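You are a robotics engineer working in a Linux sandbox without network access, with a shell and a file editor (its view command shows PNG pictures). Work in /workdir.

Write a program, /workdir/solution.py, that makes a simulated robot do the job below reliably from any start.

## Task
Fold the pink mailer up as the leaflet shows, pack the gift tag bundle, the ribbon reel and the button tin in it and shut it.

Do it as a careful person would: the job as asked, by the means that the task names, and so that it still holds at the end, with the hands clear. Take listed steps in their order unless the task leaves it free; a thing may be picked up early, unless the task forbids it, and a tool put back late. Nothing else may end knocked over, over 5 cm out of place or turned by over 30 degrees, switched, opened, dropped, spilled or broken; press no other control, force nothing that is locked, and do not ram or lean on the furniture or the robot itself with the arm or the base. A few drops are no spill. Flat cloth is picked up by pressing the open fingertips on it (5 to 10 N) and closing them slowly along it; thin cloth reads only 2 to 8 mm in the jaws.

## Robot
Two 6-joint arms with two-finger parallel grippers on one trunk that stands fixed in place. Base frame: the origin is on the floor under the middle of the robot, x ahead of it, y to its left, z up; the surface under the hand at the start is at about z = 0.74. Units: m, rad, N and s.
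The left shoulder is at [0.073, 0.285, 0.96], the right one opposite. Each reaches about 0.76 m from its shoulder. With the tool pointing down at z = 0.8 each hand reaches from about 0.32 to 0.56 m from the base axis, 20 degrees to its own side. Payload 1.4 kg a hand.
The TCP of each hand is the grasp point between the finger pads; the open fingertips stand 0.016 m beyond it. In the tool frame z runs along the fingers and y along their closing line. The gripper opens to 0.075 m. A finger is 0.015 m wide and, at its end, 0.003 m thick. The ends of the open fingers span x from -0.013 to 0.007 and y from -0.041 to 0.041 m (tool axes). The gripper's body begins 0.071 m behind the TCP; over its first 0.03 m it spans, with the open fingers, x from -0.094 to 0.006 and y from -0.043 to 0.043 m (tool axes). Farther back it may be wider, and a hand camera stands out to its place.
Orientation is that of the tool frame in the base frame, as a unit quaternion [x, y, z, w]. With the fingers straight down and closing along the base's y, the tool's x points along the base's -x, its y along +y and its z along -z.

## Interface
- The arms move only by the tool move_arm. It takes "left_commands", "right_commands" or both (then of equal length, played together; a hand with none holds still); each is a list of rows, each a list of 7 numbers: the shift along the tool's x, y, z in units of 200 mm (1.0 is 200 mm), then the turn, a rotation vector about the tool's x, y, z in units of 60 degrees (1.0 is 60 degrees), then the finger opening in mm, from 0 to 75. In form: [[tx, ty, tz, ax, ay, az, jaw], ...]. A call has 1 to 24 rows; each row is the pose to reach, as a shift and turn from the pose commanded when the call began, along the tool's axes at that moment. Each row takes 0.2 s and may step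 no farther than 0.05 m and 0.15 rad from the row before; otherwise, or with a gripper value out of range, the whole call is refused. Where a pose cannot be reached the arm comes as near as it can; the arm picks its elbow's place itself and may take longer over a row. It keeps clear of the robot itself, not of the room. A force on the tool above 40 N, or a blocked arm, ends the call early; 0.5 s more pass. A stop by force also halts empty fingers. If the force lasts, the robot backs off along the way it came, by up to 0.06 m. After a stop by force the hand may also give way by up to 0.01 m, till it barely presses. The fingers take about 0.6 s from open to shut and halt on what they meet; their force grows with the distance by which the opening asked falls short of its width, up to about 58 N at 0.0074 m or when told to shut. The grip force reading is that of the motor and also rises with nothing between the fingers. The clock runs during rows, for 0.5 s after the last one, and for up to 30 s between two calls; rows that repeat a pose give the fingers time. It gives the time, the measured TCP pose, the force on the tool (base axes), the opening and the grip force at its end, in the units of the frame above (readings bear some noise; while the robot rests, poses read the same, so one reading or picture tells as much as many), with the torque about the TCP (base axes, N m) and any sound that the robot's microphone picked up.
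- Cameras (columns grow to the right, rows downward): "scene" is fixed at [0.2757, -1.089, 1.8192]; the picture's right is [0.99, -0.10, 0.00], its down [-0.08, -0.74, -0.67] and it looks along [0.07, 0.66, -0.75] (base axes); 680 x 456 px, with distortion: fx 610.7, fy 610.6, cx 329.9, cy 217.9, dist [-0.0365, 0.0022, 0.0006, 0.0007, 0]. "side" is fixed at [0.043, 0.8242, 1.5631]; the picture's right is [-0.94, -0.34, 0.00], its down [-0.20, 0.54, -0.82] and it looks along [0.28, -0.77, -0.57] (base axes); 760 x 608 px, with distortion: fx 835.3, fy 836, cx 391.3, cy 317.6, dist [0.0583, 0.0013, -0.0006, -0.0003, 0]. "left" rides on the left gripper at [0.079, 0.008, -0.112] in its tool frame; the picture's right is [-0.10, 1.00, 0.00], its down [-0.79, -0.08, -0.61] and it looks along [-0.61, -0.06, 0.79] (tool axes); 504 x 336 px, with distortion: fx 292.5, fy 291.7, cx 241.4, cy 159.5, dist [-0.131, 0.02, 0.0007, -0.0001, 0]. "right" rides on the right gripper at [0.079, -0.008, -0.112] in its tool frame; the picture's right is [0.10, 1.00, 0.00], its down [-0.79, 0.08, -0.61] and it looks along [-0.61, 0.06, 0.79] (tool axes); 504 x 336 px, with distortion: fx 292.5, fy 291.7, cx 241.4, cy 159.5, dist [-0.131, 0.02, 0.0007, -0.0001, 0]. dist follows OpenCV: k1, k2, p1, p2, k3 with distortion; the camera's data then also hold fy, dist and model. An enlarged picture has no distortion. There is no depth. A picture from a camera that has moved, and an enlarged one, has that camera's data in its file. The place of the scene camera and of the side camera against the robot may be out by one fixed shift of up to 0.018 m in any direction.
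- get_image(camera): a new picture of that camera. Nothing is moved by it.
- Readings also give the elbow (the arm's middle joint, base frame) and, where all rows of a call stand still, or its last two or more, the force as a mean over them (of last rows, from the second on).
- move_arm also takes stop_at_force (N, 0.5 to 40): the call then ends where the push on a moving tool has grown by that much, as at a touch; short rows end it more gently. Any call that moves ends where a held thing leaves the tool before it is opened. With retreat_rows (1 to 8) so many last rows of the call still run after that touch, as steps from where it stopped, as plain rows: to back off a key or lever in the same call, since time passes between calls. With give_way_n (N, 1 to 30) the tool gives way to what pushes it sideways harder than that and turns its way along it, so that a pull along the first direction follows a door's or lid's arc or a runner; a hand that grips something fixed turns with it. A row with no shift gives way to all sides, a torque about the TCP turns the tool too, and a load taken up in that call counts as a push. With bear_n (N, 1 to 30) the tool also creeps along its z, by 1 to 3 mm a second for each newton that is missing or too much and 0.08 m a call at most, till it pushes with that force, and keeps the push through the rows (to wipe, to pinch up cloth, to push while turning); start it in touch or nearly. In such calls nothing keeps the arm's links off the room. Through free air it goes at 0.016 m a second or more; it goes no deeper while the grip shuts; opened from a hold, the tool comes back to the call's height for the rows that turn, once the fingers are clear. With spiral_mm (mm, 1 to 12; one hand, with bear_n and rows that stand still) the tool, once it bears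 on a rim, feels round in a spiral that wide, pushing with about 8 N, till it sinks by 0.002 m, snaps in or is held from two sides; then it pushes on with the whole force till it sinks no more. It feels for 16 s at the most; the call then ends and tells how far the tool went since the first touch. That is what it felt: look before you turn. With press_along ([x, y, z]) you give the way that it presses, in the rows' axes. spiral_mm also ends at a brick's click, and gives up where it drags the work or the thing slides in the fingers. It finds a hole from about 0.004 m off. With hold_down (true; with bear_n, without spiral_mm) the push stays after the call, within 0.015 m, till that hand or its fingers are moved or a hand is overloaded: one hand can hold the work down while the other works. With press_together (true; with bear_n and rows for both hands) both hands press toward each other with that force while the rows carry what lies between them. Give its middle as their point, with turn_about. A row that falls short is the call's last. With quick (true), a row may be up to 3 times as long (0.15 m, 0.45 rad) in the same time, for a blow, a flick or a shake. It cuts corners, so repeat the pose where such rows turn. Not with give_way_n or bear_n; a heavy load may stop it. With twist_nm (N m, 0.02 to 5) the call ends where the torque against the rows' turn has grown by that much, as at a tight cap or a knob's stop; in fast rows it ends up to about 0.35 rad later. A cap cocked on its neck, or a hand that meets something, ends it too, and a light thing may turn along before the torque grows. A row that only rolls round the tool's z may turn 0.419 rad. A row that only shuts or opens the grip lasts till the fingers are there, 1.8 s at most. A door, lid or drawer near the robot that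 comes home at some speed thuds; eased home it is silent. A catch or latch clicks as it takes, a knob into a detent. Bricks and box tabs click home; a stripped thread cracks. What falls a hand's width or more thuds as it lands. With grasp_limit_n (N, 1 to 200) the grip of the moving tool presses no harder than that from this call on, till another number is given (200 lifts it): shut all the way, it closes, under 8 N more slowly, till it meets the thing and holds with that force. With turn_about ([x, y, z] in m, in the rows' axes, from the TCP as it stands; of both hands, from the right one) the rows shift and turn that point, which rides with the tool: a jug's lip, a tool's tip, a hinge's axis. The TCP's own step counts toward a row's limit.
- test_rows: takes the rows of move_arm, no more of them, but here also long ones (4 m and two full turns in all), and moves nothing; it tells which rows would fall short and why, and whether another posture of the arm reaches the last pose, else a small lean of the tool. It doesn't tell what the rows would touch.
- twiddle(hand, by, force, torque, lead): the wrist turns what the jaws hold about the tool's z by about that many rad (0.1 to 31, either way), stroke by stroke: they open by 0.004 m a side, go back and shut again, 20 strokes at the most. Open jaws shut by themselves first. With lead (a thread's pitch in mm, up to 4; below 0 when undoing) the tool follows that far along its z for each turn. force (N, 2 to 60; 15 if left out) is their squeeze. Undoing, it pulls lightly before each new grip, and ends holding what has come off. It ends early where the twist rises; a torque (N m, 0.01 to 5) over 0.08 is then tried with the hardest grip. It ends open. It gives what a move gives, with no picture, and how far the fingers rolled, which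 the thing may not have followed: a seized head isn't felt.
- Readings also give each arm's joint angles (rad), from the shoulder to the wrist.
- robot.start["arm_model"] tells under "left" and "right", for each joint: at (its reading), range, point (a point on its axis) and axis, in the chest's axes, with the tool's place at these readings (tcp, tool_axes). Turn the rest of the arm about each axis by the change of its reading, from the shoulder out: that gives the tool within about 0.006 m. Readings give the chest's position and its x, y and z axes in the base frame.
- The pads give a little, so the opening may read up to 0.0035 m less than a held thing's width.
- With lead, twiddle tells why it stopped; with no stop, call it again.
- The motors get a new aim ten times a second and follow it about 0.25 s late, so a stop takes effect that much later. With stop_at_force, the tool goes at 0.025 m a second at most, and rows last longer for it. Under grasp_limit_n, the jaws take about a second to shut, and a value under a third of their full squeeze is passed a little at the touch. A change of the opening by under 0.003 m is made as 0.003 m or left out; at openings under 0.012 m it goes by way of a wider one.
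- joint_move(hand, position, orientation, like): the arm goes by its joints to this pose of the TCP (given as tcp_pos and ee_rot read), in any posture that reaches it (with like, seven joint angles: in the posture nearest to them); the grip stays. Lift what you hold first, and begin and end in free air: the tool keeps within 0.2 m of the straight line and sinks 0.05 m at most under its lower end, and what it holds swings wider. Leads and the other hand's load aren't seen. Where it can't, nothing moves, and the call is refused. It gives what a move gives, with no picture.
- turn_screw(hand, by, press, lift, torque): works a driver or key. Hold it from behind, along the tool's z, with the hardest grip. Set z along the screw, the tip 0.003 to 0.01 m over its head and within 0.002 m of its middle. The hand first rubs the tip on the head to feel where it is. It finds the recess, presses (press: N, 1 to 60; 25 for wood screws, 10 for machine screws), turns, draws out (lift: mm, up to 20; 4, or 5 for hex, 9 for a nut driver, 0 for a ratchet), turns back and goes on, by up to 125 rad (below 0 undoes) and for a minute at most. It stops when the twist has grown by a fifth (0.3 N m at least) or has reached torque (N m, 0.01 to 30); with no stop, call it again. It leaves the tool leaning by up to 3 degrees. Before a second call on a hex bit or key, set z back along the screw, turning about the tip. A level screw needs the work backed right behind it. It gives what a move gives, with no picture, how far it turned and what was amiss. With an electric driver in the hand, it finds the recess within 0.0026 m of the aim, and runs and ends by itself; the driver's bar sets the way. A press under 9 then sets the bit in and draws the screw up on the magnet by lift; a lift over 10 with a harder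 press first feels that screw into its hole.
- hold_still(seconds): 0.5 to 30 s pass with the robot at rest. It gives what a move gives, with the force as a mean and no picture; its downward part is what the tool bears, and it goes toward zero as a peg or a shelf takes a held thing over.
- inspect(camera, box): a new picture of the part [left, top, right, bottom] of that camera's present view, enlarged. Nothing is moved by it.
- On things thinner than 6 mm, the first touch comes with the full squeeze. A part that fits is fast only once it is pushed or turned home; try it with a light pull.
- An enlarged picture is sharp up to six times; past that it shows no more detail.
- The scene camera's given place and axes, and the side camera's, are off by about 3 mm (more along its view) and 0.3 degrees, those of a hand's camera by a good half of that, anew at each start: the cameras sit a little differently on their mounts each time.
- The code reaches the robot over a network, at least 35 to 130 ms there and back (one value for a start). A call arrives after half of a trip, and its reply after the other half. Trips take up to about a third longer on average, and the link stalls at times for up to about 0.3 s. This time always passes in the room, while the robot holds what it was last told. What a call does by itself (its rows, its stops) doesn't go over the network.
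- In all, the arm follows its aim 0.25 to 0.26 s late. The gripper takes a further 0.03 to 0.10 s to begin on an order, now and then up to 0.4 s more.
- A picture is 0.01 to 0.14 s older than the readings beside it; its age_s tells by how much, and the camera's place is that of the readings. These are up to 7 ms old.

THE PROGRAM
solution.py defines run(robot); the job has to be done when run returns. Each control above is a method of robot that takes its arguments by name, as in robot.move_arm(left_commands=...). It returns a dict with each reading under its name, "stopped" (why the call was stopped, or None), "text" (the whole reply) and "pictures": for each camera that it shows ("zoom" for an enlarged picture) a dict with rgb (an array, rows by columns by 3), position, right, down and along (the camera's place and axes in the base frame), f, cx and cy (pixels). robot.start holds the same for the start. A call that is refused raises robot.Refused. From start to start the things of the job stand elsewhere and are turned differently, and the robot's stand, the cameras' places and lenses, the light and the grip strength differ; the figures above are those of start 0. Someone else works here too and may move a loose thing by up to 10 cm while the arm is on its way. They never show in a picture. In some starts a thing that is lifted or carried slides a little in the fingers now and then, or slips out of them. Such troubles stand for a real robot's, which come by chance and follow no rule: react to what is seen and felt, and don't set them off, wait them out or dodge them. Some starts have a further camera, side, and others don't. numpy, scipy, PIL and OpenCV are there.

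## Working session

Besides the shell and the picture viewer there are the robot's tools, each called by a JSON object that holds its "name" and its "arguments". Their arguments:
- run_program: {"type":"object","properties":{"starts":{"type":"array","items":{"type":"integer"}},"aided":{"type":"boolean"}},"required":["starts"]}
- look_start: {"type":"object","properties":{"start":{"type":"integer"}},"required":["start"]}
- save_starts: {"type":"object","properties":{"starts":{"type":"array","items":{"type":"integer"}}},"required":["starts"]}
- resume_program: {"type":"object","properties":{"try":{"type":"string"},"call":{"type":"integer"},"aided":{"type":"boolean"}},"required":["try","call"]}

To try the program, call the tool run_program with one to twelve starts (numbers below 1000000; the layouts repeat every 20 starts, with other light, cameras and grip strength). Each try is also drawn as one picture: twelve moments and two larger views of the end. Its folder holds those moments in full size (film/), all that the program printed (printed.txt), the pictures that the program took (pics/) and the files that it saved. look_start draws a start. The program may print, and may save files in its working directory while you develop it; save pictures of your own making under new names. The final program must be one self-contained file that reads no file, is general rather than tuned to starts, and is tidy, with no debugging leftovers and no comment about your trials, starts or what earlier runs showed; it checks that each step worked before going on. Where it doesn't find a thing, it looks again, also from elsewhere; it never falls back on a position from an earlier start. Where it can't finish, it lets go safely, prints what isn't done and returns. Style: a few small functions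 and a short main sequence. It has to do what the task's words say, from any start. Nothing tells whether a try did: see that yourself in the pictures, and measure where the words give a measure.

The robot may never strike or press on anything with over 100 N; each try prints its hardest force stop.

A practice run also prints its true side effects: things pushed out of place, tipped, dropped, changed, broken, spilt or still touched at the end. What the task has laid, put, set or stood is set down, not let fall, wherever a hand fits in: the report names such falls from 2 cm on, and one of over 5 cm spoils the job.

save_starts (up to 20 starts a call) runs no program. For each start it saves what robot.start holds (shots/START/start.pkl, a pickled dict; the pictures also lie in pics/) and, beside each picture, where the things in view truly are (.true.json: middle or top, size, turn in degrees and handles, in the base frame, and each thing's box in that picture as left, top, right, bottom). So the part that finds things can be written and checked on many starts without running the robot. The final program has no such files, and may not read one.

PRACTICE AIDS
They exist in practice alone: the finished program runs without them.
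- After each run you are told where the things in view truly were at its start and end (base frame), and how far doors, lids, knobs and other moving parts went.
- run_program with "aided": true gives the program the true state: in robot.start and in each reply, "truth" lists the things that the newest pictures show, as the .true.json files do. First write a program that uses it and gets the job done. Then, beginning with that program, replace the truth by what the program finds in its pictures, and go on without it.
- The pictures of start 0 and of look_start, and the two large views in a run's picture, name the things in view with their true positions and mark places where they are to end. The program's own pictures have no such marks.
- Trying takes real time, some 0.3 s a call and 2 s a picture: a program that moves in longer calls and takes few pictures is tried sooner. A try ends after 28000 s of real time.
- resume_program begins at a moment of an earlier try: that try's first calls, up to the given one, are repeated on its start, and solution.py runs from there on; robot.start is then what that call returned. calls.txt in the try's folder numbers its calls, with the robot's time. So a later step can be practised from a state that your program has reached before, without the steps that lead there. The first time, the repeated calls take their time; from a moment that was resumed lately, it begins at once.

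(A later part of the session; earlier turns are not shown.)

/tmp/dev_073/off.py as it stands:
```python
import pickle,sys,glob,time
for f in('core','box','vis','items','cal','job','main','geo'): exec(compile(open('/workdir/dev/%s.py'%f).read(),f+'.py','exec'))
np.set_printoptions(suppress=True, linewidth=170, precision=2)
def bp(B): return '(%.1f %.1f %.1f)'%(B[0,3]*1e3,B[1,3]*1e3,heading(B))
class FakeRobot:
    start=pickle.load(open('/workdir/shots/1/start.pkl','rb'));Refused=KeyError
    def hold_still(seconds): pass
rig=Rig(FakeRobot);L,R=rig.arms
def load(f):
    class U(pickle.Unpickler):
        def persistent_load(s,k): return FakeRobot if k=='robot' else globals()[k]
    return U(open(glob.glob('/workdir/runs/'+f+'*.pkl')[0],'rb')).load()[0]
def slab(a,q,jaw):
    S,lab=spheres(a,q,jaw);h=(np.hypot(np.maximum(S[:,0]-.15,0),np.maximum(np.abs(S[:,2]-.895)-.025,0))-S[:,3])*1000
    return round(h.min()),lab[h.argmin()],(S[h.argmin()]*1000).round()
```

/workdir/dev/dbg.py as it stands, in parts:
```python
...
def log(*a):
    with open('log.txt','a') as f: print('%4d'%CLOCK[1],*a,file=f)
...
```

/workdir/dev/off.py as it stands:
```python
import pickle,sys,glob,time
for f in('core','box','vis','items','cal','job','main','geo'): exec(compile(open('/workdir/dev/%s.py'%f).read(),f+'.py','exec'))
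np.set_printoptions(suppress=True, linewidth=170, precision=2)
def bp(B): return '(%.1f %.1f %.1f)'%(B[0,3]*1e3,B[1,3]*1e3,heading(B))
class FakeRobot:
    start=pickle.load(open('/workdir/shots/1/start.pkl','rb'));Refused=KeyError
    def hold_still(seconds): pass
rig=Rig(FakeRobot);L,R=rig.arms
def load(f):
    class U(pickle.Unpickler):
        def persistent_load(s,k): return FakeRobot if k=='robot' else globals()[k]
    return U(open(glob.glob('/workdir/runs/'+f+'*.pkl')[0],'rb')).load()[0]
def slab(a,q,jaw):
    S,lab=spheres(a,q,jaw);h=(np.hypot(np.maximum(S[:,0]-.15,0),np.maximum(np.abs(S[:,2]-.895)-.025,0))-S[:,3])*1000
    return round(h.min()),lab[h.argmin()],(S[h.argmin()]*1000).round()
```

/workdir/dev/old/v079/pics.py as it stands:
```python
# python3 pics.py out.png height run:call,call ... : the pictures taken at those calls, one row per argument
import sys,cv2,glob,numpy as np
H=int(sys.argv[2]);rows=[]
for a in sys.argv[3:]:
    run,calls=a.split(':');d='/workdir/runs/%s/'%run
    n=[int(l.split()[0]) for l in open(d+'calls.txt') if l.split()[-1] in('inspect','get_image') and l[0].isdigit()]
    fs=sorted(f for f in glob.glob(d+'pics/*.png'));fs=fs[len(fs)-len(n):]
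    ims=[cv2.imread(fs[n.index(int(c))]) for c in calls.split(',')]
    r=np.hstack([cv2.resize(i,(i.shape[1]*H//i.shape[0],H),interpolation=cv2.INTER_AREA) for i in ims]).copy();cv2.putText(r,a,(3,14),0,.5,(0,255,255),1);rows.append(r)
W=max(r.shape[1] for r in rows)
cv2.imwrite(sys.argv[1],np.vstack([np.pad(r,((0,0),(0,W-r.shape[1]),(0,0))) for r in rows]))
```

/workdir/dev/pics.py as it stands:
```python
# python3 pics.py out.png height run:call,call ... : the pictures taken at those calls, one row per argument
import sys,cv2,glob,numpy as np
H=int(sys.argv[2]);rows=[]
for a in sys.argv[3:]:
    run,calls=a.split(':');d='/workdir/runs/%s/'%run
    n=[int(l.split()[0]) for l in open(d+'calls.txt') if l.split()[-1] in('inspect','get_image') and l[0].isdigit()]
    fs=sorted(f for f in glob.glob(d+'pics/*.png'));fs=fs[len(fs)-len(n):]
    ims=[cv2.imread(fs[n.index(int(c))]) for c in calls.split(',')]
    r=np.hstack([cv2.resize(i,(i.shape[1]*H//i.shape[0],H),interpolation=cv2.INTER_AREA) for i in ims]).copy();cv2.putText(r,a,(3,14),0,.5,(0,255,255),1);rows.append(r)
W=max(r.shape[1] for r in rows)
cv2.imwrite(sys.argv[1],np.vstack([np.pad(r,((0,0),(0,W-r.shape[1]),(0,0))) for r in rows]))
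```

```bash
cd /workdir; grep -h 'DROP\|left the tool;\|left the tool$' runs/094*/log.txt | grep -v lock_tab | cut -c1-150; for s in 168 176 180 181 182 183 184 185 189 194; do echo $s $(grep -c DROP runs/094_start$s/log.txt) $(grep 'covered' runs/094_start$s/log.txt | tail -1 | cut -c6-) $(grep 'snap end' runs/094_start$s/log.txt | cut -c14-70); done; cat runs/094_start198/log.txt | cut -c1-200; sed -n '/fold the side walls/,$p' runs/094_start192/log.txt | cut -c1-170
```

```text
 250 STOP roll/play6 stopped in row 6 (right hand): the held thing left the tool;
 261 STOP roll/play6 stopped in row 6 (right hand): the held thing left the tool;
 303 STOP roll/play6 stopped in row 6 (left hand): the held thing left the tool; 
 230 STOP roll/play6 stopped in row 6 (right hand): the held thing left the tool;
 228 STOP roll/play6 stopped in row 6 (right hand): the held thing left the tool;
 274 STOP roll/play6 stopped in row 6 (left hand): the held thing left the tool; 
 275 STOP play6/play6 stopped in row 1 (left hand): the held thing left the tool; 
 278 STOP roll/play6 stopped in row 6 (right hand): the held thing left the tool;
 255 STOP roll/play6 stopped in row 6 (right hand): the held thing left the tool;
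 300 STOP roll/play6 stopped in row 6 (left hand): the held thing left the tool; 
 301 STOP play6/play6 stopped in row 1 (left hand): the held thing left the tool; 
 417 STOP carry/play6 stopped in row 7 (right hand): the held thing left the tool;
 294 STOP roll/play6 stopped in row 6 (right hand): the held thing left the tool;
 295 STOP play6/play6 stopped in row 1 (right hand): the held thing left the tool;
 338 STOP roll/play6 stopped in row 6 (left hand): the held thing left the tool; 
 255 STOP roll/play6 stopped in row 6 (right hand): the held thing left the tool;
 300 STOP roll/play6 stopped in row 6 (left hand): the held thing left the tool; 
 371 STOP roll/play6 stopped in row 6 (right hand): the held thing left the tool;
 438 STOP roll/play6 stopped in row 6 (left hand): the held thing left the tool; 
 439 STOP play6/play6 stopped in row 1 (left hand): the held thing left the tool; 
 213 STOP roll/play6 stopped in row 6 (right hand): the held thing left the tool;
168 0 covered 6688 tag(-3 0 11) reel(-5 46 11) tin(-1 -42 11) lid=nan flap=nan wL=96 wR=98 base=0 (0.4 0.0 0.2)
176 0 covered 6448 tag(5 -1 11) reel(-5 46 11) tin(-4 -45 11) lid=91 flap=89 wL=97 wR=98 base=0 (0.3 0.1 0.5)
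180 0 covered 6784 tag(4 -3 11) reel(-4 40 11) tin(-5 -45 11) lid=90 flap=nan wL=98 wR=98 base=0 (0.5 0.4 -0.5)
181 0 covered 6828 tag(1 -1 11) reel(-4 42 11) tin(-4 -44 11) lid=nan flap=nan wL=97 wR=98 base=0 (-0.2 1.0 -0.9)
182 0 covered 6600 tag(3 -0 11) reel(-5 43 11) tin(-4 -45 11) lid=91 flap=89 wL=98 wR=98 base=0 (-0.2 0.2 -0.6)
183 0 covered 6920 tag(-7 -1 11) reel(-5 42 11) tin(-2 -44 11) lid=nan flap=nan wL=97 wR=98 base=0 (-0.6 0.3 -0.1)
184 0 covered 6888 tag(-3 3 11) reel(-5 46 11) tin(-5 -39 11) lid=91 flap=89 wL=97 wR=98 base=0 (1.1 0.7 -0.5)
185 0 covered 6504 tag(-3 2 11) reel(-5 45 11) tin(-3 -40 11) lid=nan flap=nan wL=98 wR=98 base=0 (-0.1 -0.2 -0.5)
189 0 covered 6736 tag(6 2 11) reel(-5 45 11) tin(-1 -40 11) lid=91 flap=88 wL=98 wR=nan base=0 (1.6 1.4 0.1)
194 0 covered 6540 tag(7 1 11) reel(-5 44 11) tin(-1 -41 11) lid=nan flap=nan wL=95 wR=97 base=0 (0.7 -0.4 0.9)
  14 survey 1 [1.1 0.5 1.1 0.4 1.8 0.8] [([-0.5, -0.3, -0.4, -0.5, 0.1, -1.7], [1.0, 0.0, 1.0]), ([-0.4, -0.2, 0.1, -2.9, -1.8, -2.6], [-1.0, 0.0, 4.0])]
  17 align (282.6 34.5 16.9) true (274.0 33.0 16.0) {'scene': [-6.0, 6.0, 2.0], 'side': [-3.0, 4.0, -5.0]}
  26 thing find tag 0.91 (353.0 301.0 141.0) (354.0 294.0 140) z8
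  26 thing find reel 0.77 False (241.0 -234.0 152) z8
  26 thing find tin 0.69 False (258.0 -353.0 28) z8
  31 thing find reel 0.89 (253.0 -233.0 0.0) (241.0 -234.0 152) z8
  31 thing find tin 0.76 False (258.0 -353.0 28) z8
  36 thing find tin 0.75 False (258.0 -353.0 28) z8
  41 thing find tin 0.38 False (258.0 -353.0 28) z8
  46 thing find tin 0.36 False (258.0 -353.0 28) z8
  51 thing find tin 0.39 False (258.0 -353.0 28) z8
  54 FAILED the button tin is not in sight @ lay_out/make_room/clear/find t=40 real=97 beL=0 iL=-0 wL=0 tL=-0 iR=0 oL=-0 tR=-0 oR=-0 feR=-0 feL=-0 lid=-0 base=0
 230 CK ck3_230 fold the side walls t=333
 230 CK ck3_230 fold_side t=333
 231 ~fold_side:1221 R (85 -99 72) e(-3 1 -5) F(11 -1 -4) w0.0
 232 ~fold_side:1221 R (52 -101 85) e(5 -1 -1) F(8 -2 -3) w0.0
 233 ~fold_side:1221 R (44 -184 85) e(2 1 -0) F(8 -2 -2) w0.0
 243 look right_back/look (428.5 9.3 -1.7) moved(11.6 6.3 -1.8) err(12.8 7.6 -1.6) back=87/89 feL=99/92
 244 ~fold_side:1223 R (-29 -232 22) e(-1 -0 -3) F(1 -2 4) w0.0
 245 ~fold_side:1223 R (-22 -198 3) e(6 -8 -5) F(6 -5 -4) w0.0
 246 ~fold_side:1223 R (-14 -191 13) e(1 -4 -1) F(-6 -2 2) w0.0
 248 ~fold_side:1224 R (-13 -75 25) e(-4 2 -0) F(-4 -4 4) w46.0
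 249 ~fold_side:1230 R (-6 -93 15) e(1 -3 4) F(2 4 -2) w10.3
 250 HEARD lock_tab/play6 heard click
 250 ~fold_side:1230 R (-6 -93 13) e(0 -3 2) F(-1 2 8) w8.8
 251 ~fold_side:1230 R (-8 -91 12) e(-1 -2 3) F(-5 -7 5) w9.3
 252 ~fold_side:1230 R (-11 -91 4) e(-4 -1 -5) F(1 1 14) w9.7
 253 ~fold_side:1230 R (-7 -92 9) e(-0 -2 -0) F(-0 -1 -5) w9.8
 254 ~fold_side:1230 R (-8 -90 9) e(-1 -1 -0) F(-2 -2 -0) w23.8
 255 ~fold_side:1231 R (-4 -89 95) e(3 1 1) F(0 -0 -4) w23.8
 256 ~fold_side:1235 R (-1 -86 70) e(-1 -1 -2) F(-1 1 3) w0.0
 257 ~fold_side:1235 R (4 -84 74) e(4 1 2) F(-1 1 -3) w0.0
 258 ~fold_side:1235 R (-3 -86 70) e(-3 -0 -2) F(5 4 -2) w0.0
 259 ~fold_side:1235 R (2 -85 72) e(2 1 0) F(1 -0 -4) w0.0
 260 ~fold_side:1235 R (2 -83 60) e(2 2 1) F(0 1 3) w0.0
 261 ~fold_side:1235 R (-8 -85 46) e(-8 1 -11) F(2 2 10) w0.0
 262 ~fold_side:1235 R (3 -82 113) e(3 4 3) F(0 0 -5) w0.0
 272 look fold_side/look (424.3 9.7 -4.2) moved(-3.3 -1.3 -2.5) err(7.6 4.1 -4.0) back=87/89 feL=100/92 oR=88/? tR=89/88 iR=90/?
 284 look hold/look (416.7 7.0 0.2) moved(-7.3 -3.3 4.4) err(0.1 1.4 0.3) front=87/? back=87/?
 287 pinched fold/hold R (-50 -39 28) e(2 3 2) F(0 1 -0) w2.4
 300 look hold/look (414.7 5.4 0.3) moved(-3.8 3.1 -0.1) err(-1.8 5.8 -0.6) back=88/89 feL=99/92
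 300 CK ck3_300 fold_side t=403
 301 ~fold_side:1223 L (-27 232 23) e(1 0 -2) F(0 2 2) w0.0
 302 ~fold_side:1223 L (-27 190 6) e(1 -0 -2) F(5 2 -3) w0.0
 303 ~fold_side:1223 L (-17 187 14) e(-2 -0 0) F(-4 1 -0) w0.0
 305 ~fold_side:1224 L (-17 84 17) e(-8 7 -9) F(-4 4 1) w45.0
 306 ~fold_side:1230 L (-7 87 10) e(-0 -2 -1) F(5 -5 -4) w10.0
 307 ~fold_side:1230 L (-6 84 12) e(1 -6 1) F(3 -6 1) w3.0
 308 ~fold_side:1230 L (-8 85 11) e(-1 -4 2) F(-4 4 3) w3.0
 309 ~fold_side:1230 L (-11 87 4) e(-4 -3 -5) F(-1 0 10) w3.1
 310 ~fold_side:1230 L (-7 87 8) e(0 -3 -1) F(3 -5 -5) w3.0
 311 ~fold_side:1230 L (-5 88 10) e(2 -1 1) F(4 -4 -3) w24.0
 312 ~fold_side:1230 L (-6 89 12) e(1 -1 1) F(4 -4 -4) w10.4
 313 ~fold_side:1230 L (-5 85 12) e(1 -5 1) F(4 -7 0) w2.7
 314 ~fold_side:1230 L (-7 86 11) e(0 -4 2) F(-4 3 3) w2.7
 315 ~fold_side:1230 L (-9 86 6) e(-2 -4 -3) F(2 -3 11) w3.0
 316 ~fold_side:1230 L (-5 88 9) e(2 -2 0) F(0 -1 -7) w3.0
 317 ~fold_side:1230 L (-9 91 8) e(-2 1 -1) F(2 -1 -2) w24.0
 318 ~fold_side:1230 L (-7 90 11) e(0 0 0) F(4 -5 -3) w9.6
 319 ~fold_side:1230 L (-7 86 12) e(0 -4 1) F(-2 -1 0) w2.9
 320 ~fold_side:1230 L (-8 87 11) e(-1 -3 2) F(-5 5 3) w2.9
 321 ~fold_side:1230 L (-10 88 4) e(-3 -2 -5) F(-3 2 13) w2.9
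 322 ~fold_side:1230 L (-6 89 7) e(1 -1 -2) F(4 -5 -4) w2.9
 323 ~fold_side:1230 L (-6 89 8) e(1 -1 -1) F(5 -4 -3) w23.9
 324 ~fold_side:1231 L (-6 88 94) e(1 -2 -0) F(1 1 -4) w23.9
 334 look fold_side/look (414.9 -2.2 0.6) moved(1.0 -10.3 0.6) err(-0.7 -3.8 0.7) back=88/89 oL=62/? tL=52/? iL=53/?
 334 CK ck3_334 fold_side t=449
 335 ~fold_side:1226 L (-16 185 104) e(-2 0 -1) F(6 0 -1) w34.9
 337 ~fold_side:1227 L (-2 62 35) e(7 -14 9) F(-5 4 4) w43.8
 338 ~fold_side:1230 L (-1 86 15) e(5 -4 5) F(6 -5 -3) w9.6
 339 ~fold_side:1230 L (-4 84 13) e(3 -5 3) F(-1 -0 2) w0.0
 340 ~fold_side:1230 L (-4 87 12) e(3 -3 3) F(-3 3 2) w0.0
 341 ~fold_side:1230 L (-10 89 4) e(-3 -1 -5) F(3 -3 11) w0.0
 342 ~fold_side:1230 L (-6 91 8) e(1 1 -1) F(0 -0 -4) w0.0
 343 ~fold_side:1230 L (-5 90 10) e(2 1 1) F(2 -2 -2) w24.0
 344 ~fold_side:1230 L (-3 89 14) e(4 -1 3) F(6 -5 -3) w10.0
 345 ~fold_side:1230 L (-6 87 12) e(1 -3 1) F(-1 -0 2) w0.0
 346 ~fold_side:1230 L (-6 89 11) e(1 -1 2) F(-4 4 1) w0.0
 347 ~fold_side:1230 L (-11 91 4) e(-4 1 -5) F(1 -1 12) w0.0
 348 ~fold_side:1230 L (-7 91 8) e(0 1 -1) F(0 1 -4) w0.0
 349 ~fold_side:1230 L (-6 88 9) e(1 -1 -0) F(3 -2 -2) w24.0
 350 ~fold_side:1230 L (-3 89 14) e(4 -0 3) F(4 -4 -3) w10.1
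 351 ~fold_side:1230 L (-6 87 11) e(1 -3 1) F(-1 -1 1) w0.0
 352 ~fold_side:1230 L (-5 89 10) e(2 -0 1) F(-3 5 2) w0.0
 353 ~fold_side:1230 L (-14 92 4) e(-7 3 -5) F(1 0 9) w0.0
 354 ~fold_side:1230 L (-6 91 9) e(1 1 0) F(-0 -1 -4) w0.0
 355 ~fold_side:1230 L (-5 89 9) e(2 -1 0) F(1 1 -2) w24.0
 356 ~fold_side:1231 L (-5 91 96) e(2 1 2) F(1 1 -4) w24.0
 366 look fold_side/look (415.8 -7.0 1.4) moved(1.5 -4.0 0.3) err(1.0 -7.6 0.5) back=89/89 oL=69/? tL=52/? iL=53/1
 366 CK ck3_366 fold_side t=493
 367 ~fold_side:1226 L (-15 184 103) e(-1 -1 -2) F(7 0 -2) w35.0
 369 ~fold_side:1227 L (-15 75 22) e(-6 -1 -4) F(-4 4 3) w42.0
 370 ~fold_side:1230 L (-4 88 14) e(3 -1 3) F(4 -5 -3) w9.7
 371 ~fold_side:1230 L (-8 88 11) e(-1 -2 -0) F(-5 3 2) w0.0
 372 ~fold_side:1230 L (-7 91 9) e(0 1 0) F(-4 4 2) w0.0
 373 ~fold_side:1230 L (-11 91 4) e(-4 1 -5) F(0 2 10) w0.0
 374 ~fold_side:1230 L (-7 92 8) e(0 3 -1) F(1 0 -3) w0.0
 375 ~fold_side:1230 L (-7 91 8) e(0 1 -1) F(0 0 -1) w24.0
 376 ~fold_side:1230 L (-3 90 14) e(4 -0 3) F(4 -4 -3) w9.3
 377 ~fold_side:1230 L (-7 87 10) e(-0 -2 -0) F(2 -1 0) w0.0
 378 ~fold_side:1230 L (-8 90 10) e(-1 0 1) F(-4 5 1) w0.0
 379 ~fold_side:1230 L (-11 91 4) e(-4 1 -5) F(-2 1 11) w0.0
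 380 ~fold_side:1230 L (-7 92 8) e(-0 2 -1) F(1 1 -3) w0.0
 381 ~fold_side:1230 L (-7 90 8) e(-0 1 -1) F(1 -1 -0) w24.0
 382 ~fold_side:1230 L (-4 89 14) e(3 -1 3) F(4 -5 -3) w10.0
 383 ~fold_side:1230 L (-7 86 11) e(-0 -3 1) F(-0 0 2) w0.0
 384 ~fold_side:1230 L (-8 89 9) e(-1 -0 0) F(-4 5 2) w0.0
 385 ~fold_side:1230 L (-11 91 4) e(-4 1 -5) F(-1 0 10) w0.0
 386 ~fold_side:1230 L (-6 90 9) e(1 0 -0) F(2 -0 -3) w0.0
 387 ~fold_side:1230 L (-6 89 9) e(1 -0 -0) F(1 -0 -2) w24.0
 388 ~fold_side:1231 L (-5 90 97) e(2 0 3) F(1 1 -3) w24.0
 398 look fold_side/look (415.3 -7.7 1.5) err(0.6 -8.4 0.7) back=89/89 oL=72/? tL=52/? iL=52/1
 399 FAILED the left side wall does not lock @ fold_sides t=535 real=1156 front=90 feR=89 iR=92 tR=87 oR=90 beR=89 back=89 lid=0 wL=-7 wR=1 iL=1 base=0
```

```bash
cd /workdir; grep -l 'NO SIDE' runs/094*/log.txt | tr '\n' ' '; sed -n '1,/fold the side walls/p' runs/094_start192/log.txt | grep -v '~' | cut -c1-170; cd dev; python3 pics.py /tmp/a.png 330 094_start198:23,24,25,26 094_start198:28,29,30,31 094_start198:33,34,35,36 094_start198:38,39,40,41
```

```text
runs/094_start168/log.txt runs/094_start181/log.txt runs/094_start183/log.txt runs/094_start185/log.txt runs/094_start192/log.txt runs/094_start194/log.txt    0 NO SIDE
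  13 survey 1 [0.4 0.6 0.4 0.8 0.6 0.7] [([-0.4, -0.1, 0.1, 1.7, -0.1, 2.5], [-2.0, 3.0, 1.0]), ([-0.4, -0.0, 0.0, 2.9, -1.2, 1.5], [2.0, -3.0, -1.0])]
  15 align (419.5 24.1 23.3) true (432.0 24.0 23.0) {'scene': [0.0, 0.0, 0.0]}
  22 thing find tag 0.90 (360.0 303.0 -12.0) (373.0 300.0 -13) z8
  22 thing find reel 0.93 (600.0 -294.0 0.0) (617.0 -293.0 -128) z8
  22 thing find tin 0.92 (382.0 -287.0 0.0) (396.0 -285.0 -16) z8
  24 thing sight tin 0.93 (386.0 -286.0 0.0) (396.0 -285.0 -16) z8
  33 thing find tag 0.90 (358.0 304.0 -12.0) (373.0 300.0 -13) z8
  33 thing find reel 0.93 (627.0 -289.0 0.0) (617.0 -293.0 -128) z8
  33 thing find tin 0.91 (365.0 -335.0 0.0) (379.0 -333.0 -16) z8
  37 look drag/look (418.7 24.1 23.2) err(-0.7 0.3 -0.1)
  46 look drag/look (417.0 -6.0 1.8) moved(0.4 -2.8 8.3) err(-0.7 -0.1 -0.5)
  64 survey 2 [0.5 0.4 0.5 1.  0.9 1.1 0.8 1.2 1.1 0.9 0.8 1.1 1.1 0.8 1.5 1.  0.6 0.9] [([-0.5, -0.2, -0.1, 2.0, -0.1, 2.3], [-2.0, 3.0, -2.0]), ([-0.6, 0.0, -0.4, 3.1, 
  66 align (418.6 -5.4 1.9) true (430.0 -6.0 2.0) {'scene': [0.0, 0.0, 0.0]}
  66 CK ck1_66 fold the front and back walls t=84
  70 look flip_front/look (418.6 -0.2 1.9) moved(0.1 5.2 -0.0) err(0.1 5.2 -0.0)
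  83 look flip_front/look (411.1 -2.3 0.6) moved(-7.5 -1.8 -1.3) err(0.5 1.1 0.7) front=10/?
  83 CK ck1_83 raise_base t=108
 104 look raise_base/look (413.0 -6.5 2.2) moved(1.8 -4.3 1.7) err(-0.8 -0.8 0.3) base=38/38 front=13/13 back=38/?
 104 CK ck1_104 fold_front t=136
 107 pinched fold_walls/fold_front R (-29 -36 99) e(6 6 10) F(-6 -1 2) w2.4
 117 look fold_front/look (405.6 -16.4 17.7) err(0.7 1.8 -0.2) front=87/88 back=21/24 feL=-27/-27 feR=-28/-27
 117 CK ck1_117 fold_back t=174
 120 pinched fold_walls/fold_back L (76 111 18) e(1 0 -1) F(11 -0 -5) w2.1
 134 look fold_back/look (404.1 -21.3 21.6) moved(-1.2 -5.2 3.8) err(-2.6 0.0 -0.3) front=91/? back=88/? beL=-10/-9 beR=-21/?
 134 CK ck2_134 fold the ears t=218
 137 look hold/look (405.2 -22.7 21.5) err(-2.2 -1.7 -0.4) front=91/? back=88/?
 140 pinched fold/hold R (-49 -40 28) e(2 2 1) F(-0 1 -0) w2.4
 153 look hold/look (424.1 4.7 -0.3) err(-0.6 6.1 -0.2) back=87/88
 178 look fold/look (423.0 4.3 -0.2) err(-0.6 5.6 -0.1) back=80/81 feL=101/92 beL=89/?
 190 look hold/look (423.0 -0.6 -0.2) moved(0.0 -4.9 -0.0) err(-0.6 0.8 -0.1) front=89/? back=80/? feL=100/92
 193 pinched fold/hold L (-49 39 26) e(3 -3 0) F(5 -2 -0) w2.4
 206 look hold/look (418.2 -1.6 -1.0) err(1.6 -0.2 0.1) back=80/81 feL=100/92
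 230 look fold/look (417.0 2.7 0.1) err(1.3 1.1 0.2) back=79/79 feL=99/92 feR=99/94 beR=89/?
 230 CK ck3_230 fold the side walls t=333
```

View /tmp/a.png

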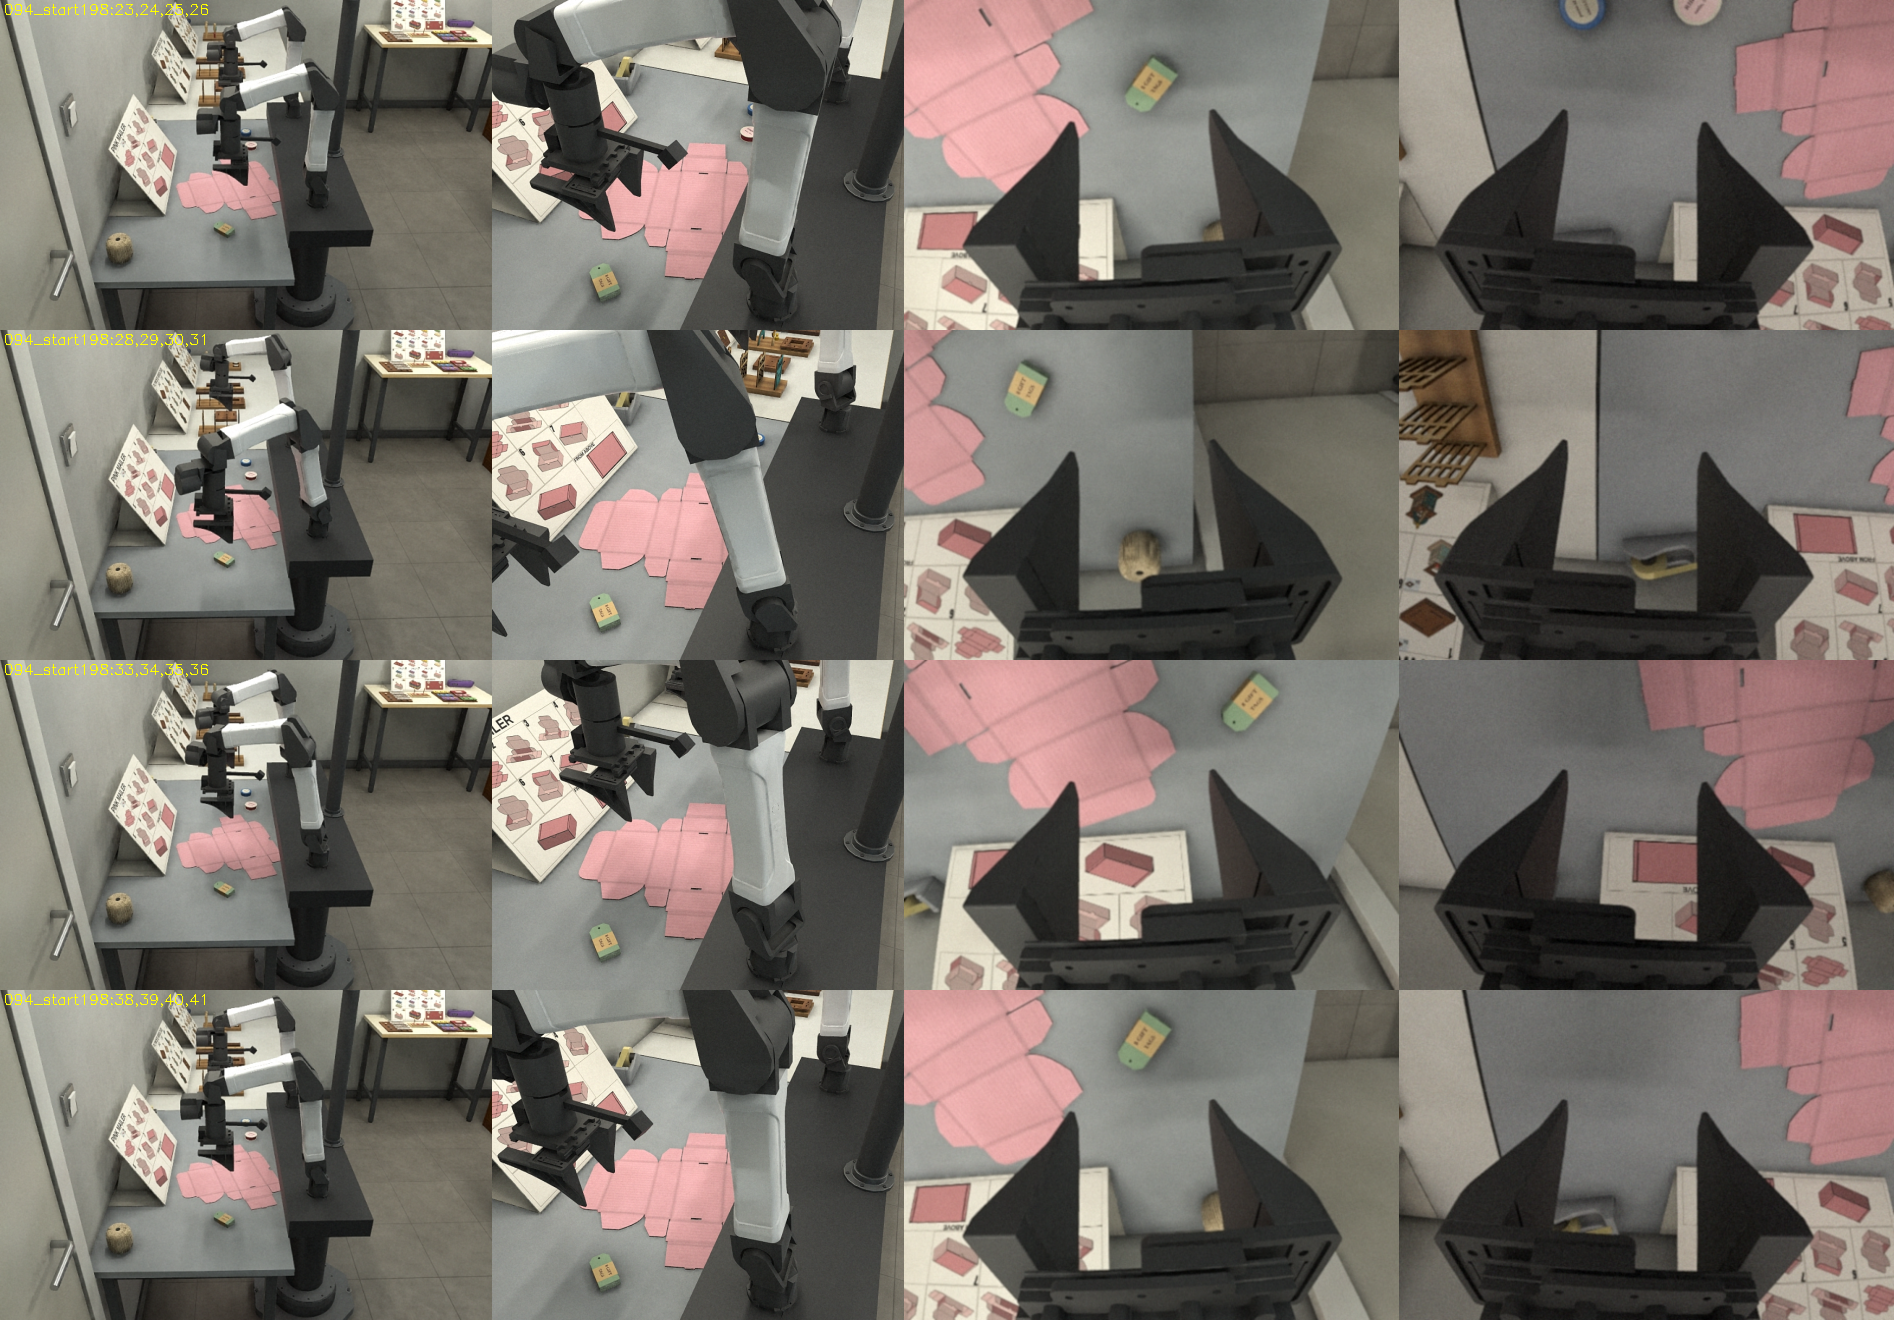

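```bash
cd /workdir/dev; python3 pics.py /tmp/a.png 420 094_start192:15,66,20 094_start192:332,333,334; cat vis.py
```

```text
TABLE = 0.74
HIDDEN = -0.125


def within(outline, p):
    """Which of the points p lie inside a polygon."""
    a = np.array(outline) / 1000
    b = np.roll(a, -1, 0)
    y = p[:, 1:2]
    x = a[:, 0] + (y - a[:, 1]) * (b[:, 0] - a[:, 0]) / (b[:, 1] - a[:, 1] + 1e-12)
    return (((a[:, 1] > y) != (b[:, 1] > y)) & (p[:, :1] < x)).sum(1) % 2 == 1


def rim(outline, step=0.004):
    """Points along a polygon and their outward normals."""
    corners = np.array(outline) / 1000
    P, N = [], []
    for a, b in zip(corners, np.roll(corners, -1, 0)):
        n = int(np.linalg.norm(b - a) / step)
        P += [a + (b - a) * (i + 0.5) / n for i in range(n)]
        N += [unit([(b - a)[1], (a - b)[0]])] * n if n else []
    P, N = np.array(P), np.array(N)
    N[within(outline, P + 1e-4 * N)] *= -1
    return np.c_[P, 0 * P[:, 0]], np.c_[N, 0 * N[:, 0]]


def make_rims():
    """Per panel: rim points, their normals, and which of them lie on a crease."""
    rims = {}
    for name, panel in PANELS.items():
        P, N = rim(panel[3])
        crease = np.any([within(other[3], P + 0.0005 * N) for other in PANELS.values()], 0)
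        rims[name] = P, N, crease
    return rims


RIMS = make_rims()


def hangs_on(name, hinge):
    return name is not None and (name == hinge or hangs_on(PANELS[name][0], hinge))


def first_hit(eye, P, F):
    """How far along the rays from eye to P (1 at P) the nearest panel lies."""
    best = np.full(len(P), np.inf)
    for name, T in F.items():
        e, p = app(inv(T), eye), app(inv(T), P)
        t = (e[2] - CARD / 2) / (e[2] - p[:, 2] + 1e-12)
        hit = (t > 0) & within(PANELS[name][3], e + t[:, None] * (p - e))
        best[hit] = np.minimum(best[hit], t[hit])
    return best


def edges_seen(eye, B, angles):
    """The card's edges that show from eye: panel, place, normal, and whether more card lies behind them."""
    F = {name: B @ T for name, T in frames(angles).items()}
    parts = []
    for name, T in F.items():
        P, N, crease = RIMS[name]
        e = app(inv(T), eye)
        P = P + Z * CARD * (e[2] > 0)
        square = np.abs(e[2] - P[:, 2]) > 0.12 * np.linalg.norm(e - P, axis=1)
        parts.append((np.full(len(P), name, object), app(T, P), N @ T[:3, :3].T, np.cross(Z, N) @ T[:3, :3].T, crease, square))
    names, P, N, along, crease, square = (np.concatenate(x) for x in zip(*parts))
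    far = np.linalg.norm(P - eye, axis=1)
    across = np.cross(along, P - eye)
    shown = (first_hit(eye, P - 0.002 * N, F) - 1) * far > -0.004
    N = across * (np.sign((across * N).sum(1)) / np.linalg.norm(across, axis=1))[:, None]
    beyond = first_hit(eye, P + 0.004 * N, F)
    backed = np.isfinite(beyond)
    keep = square & shown & ~(backed & (crease | ((beyond - 1) * far < 0.008)))
    return names[keep], P[keep], N[keep], backed[keep]


def redness(rgb):
    f = cv2.GaussianBlur(rgb.astype(np.float32), (0, 0), 0.7)
    return f[..., 0] - f[..., 1]


def pink(rgb):
    """Where a picture shows the mailer's colour."""
    r, g, b = np.moveaxis(cv2.GaussianBlur(rgb.astype(np.float32), (0, 0), 1.0), -1, 0)
    return (r - g > 0.12 * r + 4) & (r - g < 0.5 * r) & (b - g > -0.3 * (r - g)) & (b < r)


def carried(cam, T):
    """The camera after the rigid motion T."""
    return {**cam, 'position': app(T, cam['position']), **{k: T[:3, :3] @ cam[k] for k in ('right', 'down', 'along')}}


def ahead(cam, P):
    V = P - cam['position']
    return V @ cam['along'] > 0.6 * np.linalg.norm(V, axis=-1)


def sample(image, u):
    u = u.astype(np.float32)
    return cv2.remap(image, u[..., 0], u[..., 1], cv2.INTER_LINEAR, borderValue=np.nan)


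def match_edges(cam, B, angles, reach):
    """Looks across each expected edge for the real one. Per edge point: its panel, its place,
    the direction across it, the shift found (m), whether one was found, and the size of a pixel there."""
    names, P, N, backed = edges_seen(cam['position'], B, angles)
    H, W = cam['red'].shape
    keep = ahead(cam, P) & (np.abs(project(cam, P) - [W / 2, H / 2]) < [W / 2 - 3, H / 2 - 3]).all(1)
    keep &= sample(cam['hint'], project(cam, P - 0.003 * N)[None])[0] != HIDDEN
    if keep.sum() < 5:
        return None
    names, P, N, backed = names[keep], P[keep], N[keep], backed[keep]
    pixel = np.maximum((P - cam['position']) @ cam['along'] / cam['f'], 0.0004)
    s = np.arange(-reach - 0.004, reach + 0.004, 0.0003)
    profile = sample(cam['red'], project(cam, P[:, None] + N[:, None] * s[:, None]))
    k = int(np.clip(np.median(pixel) * 1.5 / 0.0003, 2, 8))
    inner, outer, s = profile[:, :-2 * k], profile[:, 2 * k:], s[k:-k]
    step = np.nan_to_num(np.where(backed[:, None], np.abs(inner - outer), inner - outer) / (np.maximum(inner, outer).clip(0) + 12))
    best = np.argmax(step * (1 - 0.5 * (s / (reach + 0.001)) ** 2).clip(0) * (np.nan_to_num(inner) > 0.3 * cam['level']), 1)
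    near = (np.abs(np.arange(len(s)) - best[:, None]) <= k) * np.nan_to_num(np.abs(inner - outer)) ** 3
    found = step[np.arange(len(P)), best] > np.where(backed, 0.12, 0.25)
    return names, P, N, near @ s / (near.sum(1) + 1e-9), found, pixel


def fit_mailer(cams, B, angles, loose, slack=(0.01, 0.1), reaches=(0.012, 0.008, 0.005, 0.003, 0.002)):
    """Fits the mailer's place and its loose hinges {name: doubt in degrees} to the pictures. Each camera may be off by
    its 'doubt'. Gives the place, the angles, the cameras' corrections and information, and the share of each panel's edge found."""
    hinges = list(loose)
    m = 3 + len(hinges)
    sigma = np.r_[slack[0], slack[0], slack[1], np.radians([loose[h] for h in hinges]),
                  np.concatenate([np.repeat(c['doubt'], 3) for c in cams])]
    x = np.zeros(len(sigma))

    def state():
        return (nudge(np.r_[x[:2], 0, 0, 0, x[2]], B[:3, 3]) @ B,
                {**angles, **{h: angles.get(h, 0) + np.degrees(d) for h, d in zip(hinges, x[3:])}},
                [nudge(x[m + 6 * i:m + 6 * i + 6], c['position']) for i, c in enumerate(cams)])
    for reach in reaches:
        place, now, shifts = state()
        F, rows = frames(now), []
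        for i, (cam, shift) in enumerate(zip(cams, shifts)):
            seen = match_edges(carried(cam, shift), place, now, reach)
            if seen is None:
                continue
            names, P, N, d, found, pixel = seen
            J = np.zeros((len(P), len(x)))
            J[:, :2], J[:, 2] = N[:, :2], np.cross(P - place[:3, 3], N)[:, 2]
            for j, h in enumerate(hinges):
                T, (_, at, out, _) = place @ F[h], PANELS[h]
                moved = np.isin(names, [n for n in PANELS if hangs_on(n, h)])
                J[:, 3 + j] = moved * (np.cross(P - app(T, np.r_[at, 1.5] / 1000), N) @ T[:3, :3] @ np.cross([*out, 0], Z))
            J[:, m + 6 * i:m + 6 * i + 6] = -np.c_[N, np.cross(P - app(shift, cam['position']), N)]
            rows.append((names, J, d + J @ x, found, pixel))
        if not rows:
            return B, angles, shifts, np.diag(sigma ** -2), {}
        names, J, d, found, pixel = (np.concatenate(r) for r in zip(*rows))
        scale = np.maximum(reach / 4, 0.0003 + 0.5 * pixel)
        for _ in range(6):
            w = found / (1 + ((d - J @ x) / scale) ** 2) ** 2 / (2 * scale) ** 2
            info = J.T @ (J * w[:, None]) + np.diag(sigma ** -2)
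            x = np.linalg.solve(info, J.T @ (w * d))
    good = found & (np.abs(d - J @ x) < 2 * scale)
    return (*state(), info, {n: (good[names == n].sum(), (names == n).sum()) for n in set(names)})


def table_map(cam, image, xs, ys, z):
    """The picture laid out on a level plane: rows run along x, columns along y; NaN where it isn't seen."""
    P = np.stack([*np.meshgrid(xs, ys, indexing='ij'), np.full((len(xs), len(ys)), z)], -1)
    return sample(image.astype(np.float32), np.where(ahead(cam, P)[..., None], project(cam, P), -9))


def find_mailer(cams, angles, near=None):
    """The mailer's rough place, by its colour and outline."""
    cell, n = 0.004, 80
    centre, span, turns = ((0.42, 0, TABLE), (0.3, 0.4), np.arange(-180, 180, 4)) if near is None else (
        near[:3, 3], (0.13, 0.13), heading(near) + np.arange(-40, 41, 2))
    xs, ys = (c + np.arange(-s - n * cell, s + n * cell, cell) for c, s in zip(centre, span))
    maps = [np.nan_to_num(table_map(cam, cam['hint'], xs, ys, TABLE)) for cam in cams]
    corners = [app(T, np.c_[PANELS[name][3], [1.5] * len(PANELS[name][3])] / 1000) for name, T in frames(angles).items()]
    best = (-np.inf,)
    for turn in turns:
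        score = 0
        for cam, hints in zip(cams, maps):
            eye, shape = cam['position'] - centre, np.zeros((2 * n + 1, 2 * n + 1), np.float32)
            for P in corners:
                P = P @ rot(Z, turn).T
                shadow = eye + (P - eye) * eye[2] / (eye[2] - P[:, 2:]).clip(0.02)
                cv2.fillPoly(shape, [np.int32((shadow[:, 1::-1] / cell + n) * 16)], 1, shift=4)
            score = score + cv2.matchTemplate(hints, 1.6 * shape - 0.6 * cv2.dilate(shape, np.ones((9, 9))), cv2.TM_CCORR)
        _, value, _, (j, i) = cv2.minMaxLoc(score)
        best = max(best, (value, xs[i + n], ys[j + n], turn))
    return pose([best[1], best[2], TABLE], rot(Z, best[3]))


def prepared(cam, shift, doubt):
    """A picture with its camera at its corrected place, and what the searches need of it."""
    cam = carried({**cam, **{k: np.array(cam[k], float) for k in ('position', 'right', 'down', 'along')}}, shift)
    red, mask = redness(cam['rgb']), pink(cam['rgb'])
    hint = np.where(mask, 1, np.where(cv2.blur(cam['rgb'], (3, 3)).max(2) < 55, HIDDEN, -0.6)).astype(np.float32)
    return {**cam, 'red': red, 'hint': hint, 'level': np.median(red[mask]) if mask.any() else 40, 'doubt': doubt}


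def tally(share, hinge='base'):
    """How many edge points were found on the panels that hang on a hinge, and how many were looked for."""
    return np.sum([(0, 1)] + [counts for name, counts in share.items() if hangs_on(name, hinge)], 0)
```

View /tmp/a.png

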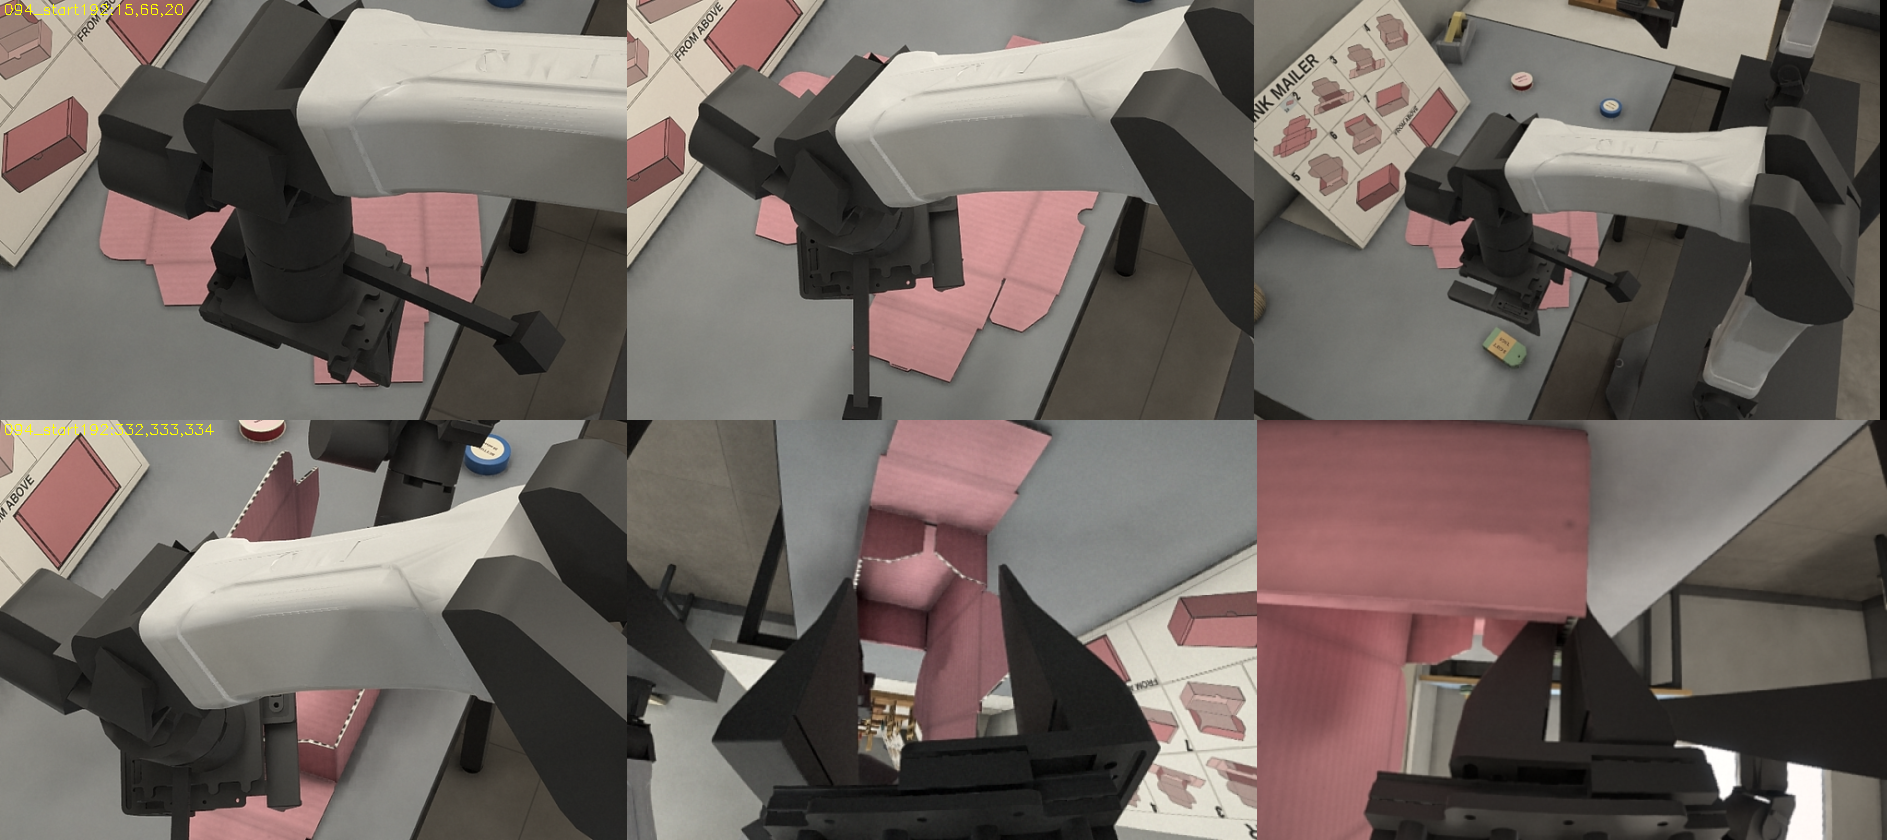

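```bash
cd /workdir; python3 - <<'EOF'
import glob,re
for f in sorted(glob.glob('runs/08[48]*/log.txt')+glob.glob('runs/09[34]*/log.txt')):
    L=[eval(l[l.index('{'):]) for l in open(f) if ' align ' in l]
    if len(L)<2: continue
    s=''
    for k in L[0]:
        a,b=L[0][k],L[1][k]
        if not any(a): s+=' %s:first-failed'%k
        if a==b: s+=' %s:second-same'%k
        elif any(a) and max(abs(x-y) for x,y in zip(a,b))>5: s+=' %s:diff%s'%(k,[x-y for x,y in zip(a,b)])
    if s: print(f[5:17],s)
EOF
cat dev/lk.py dev/lkl.py
```

```text
084_start120  side:diff[7.0, -3.0, 2.0]
084_start121  scene:first-failed scene:second-same side:first-failed
084_start124  side:second-same
084_start130  scene:diff[6.0, 0.0, 0.0]
084_start131  side:first-failed
084_start133  scene:second-same
088_start144  side:second-same
088_start158  scene:second-same
093_start161  scene:second-same
093_start170  scene:first-failed
093_start176  side:second-same
094_start184  scene:first-failed side:diff[-7.0, 0.0, 2.0]
094_start185  scene:first-failed scene:second-same
094_start189  side:first-failed side:second-same
094_start192  scene:first-failed scene:second-same
# python3 lk.py out.png run/lookNNNN ... : montage of the pictures of looks
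import pickle,sys,cv2,numpy as np,glob
rows=[]
for f in sys.argv[2:]:
    d=pickle.load(open(glob.glob('/workdir/runs/'+f+'*.pkl')[0],'rb'))
    ims=[cv2.imdecode(c['jpg'],1)[...,::-1] for c in d['cams']]
    ims=[cv2.resize(i,(int(i.shape[1]*330/i.shape[0]),330)) for i in ims]
    r=np.hstack(ims).copy();cv2.putText(r,f,(3,14),0,.5,(0,255,255),1);rows.append(r)
W=max(r.shape[1] for r in rows)
cv2.imwrite(sys.argv[1],np.vstack([np.pad(r,((0,0),(0,W-r.shape[1]),(0,0))) for r in rows]))
exec(open('/workdir/dev/off.py').read())
def look(f):
    d=pickle.load(open(glob.glob('/workdir/runs/'+f+'*.pkl')[0],'rb'))
    d['cams']=[prepared({**c,'rgb':cv2.imdecode(c['jpg'],1)},np.eye(4),c['doubt']) for c in d['cams']]
    return d
```

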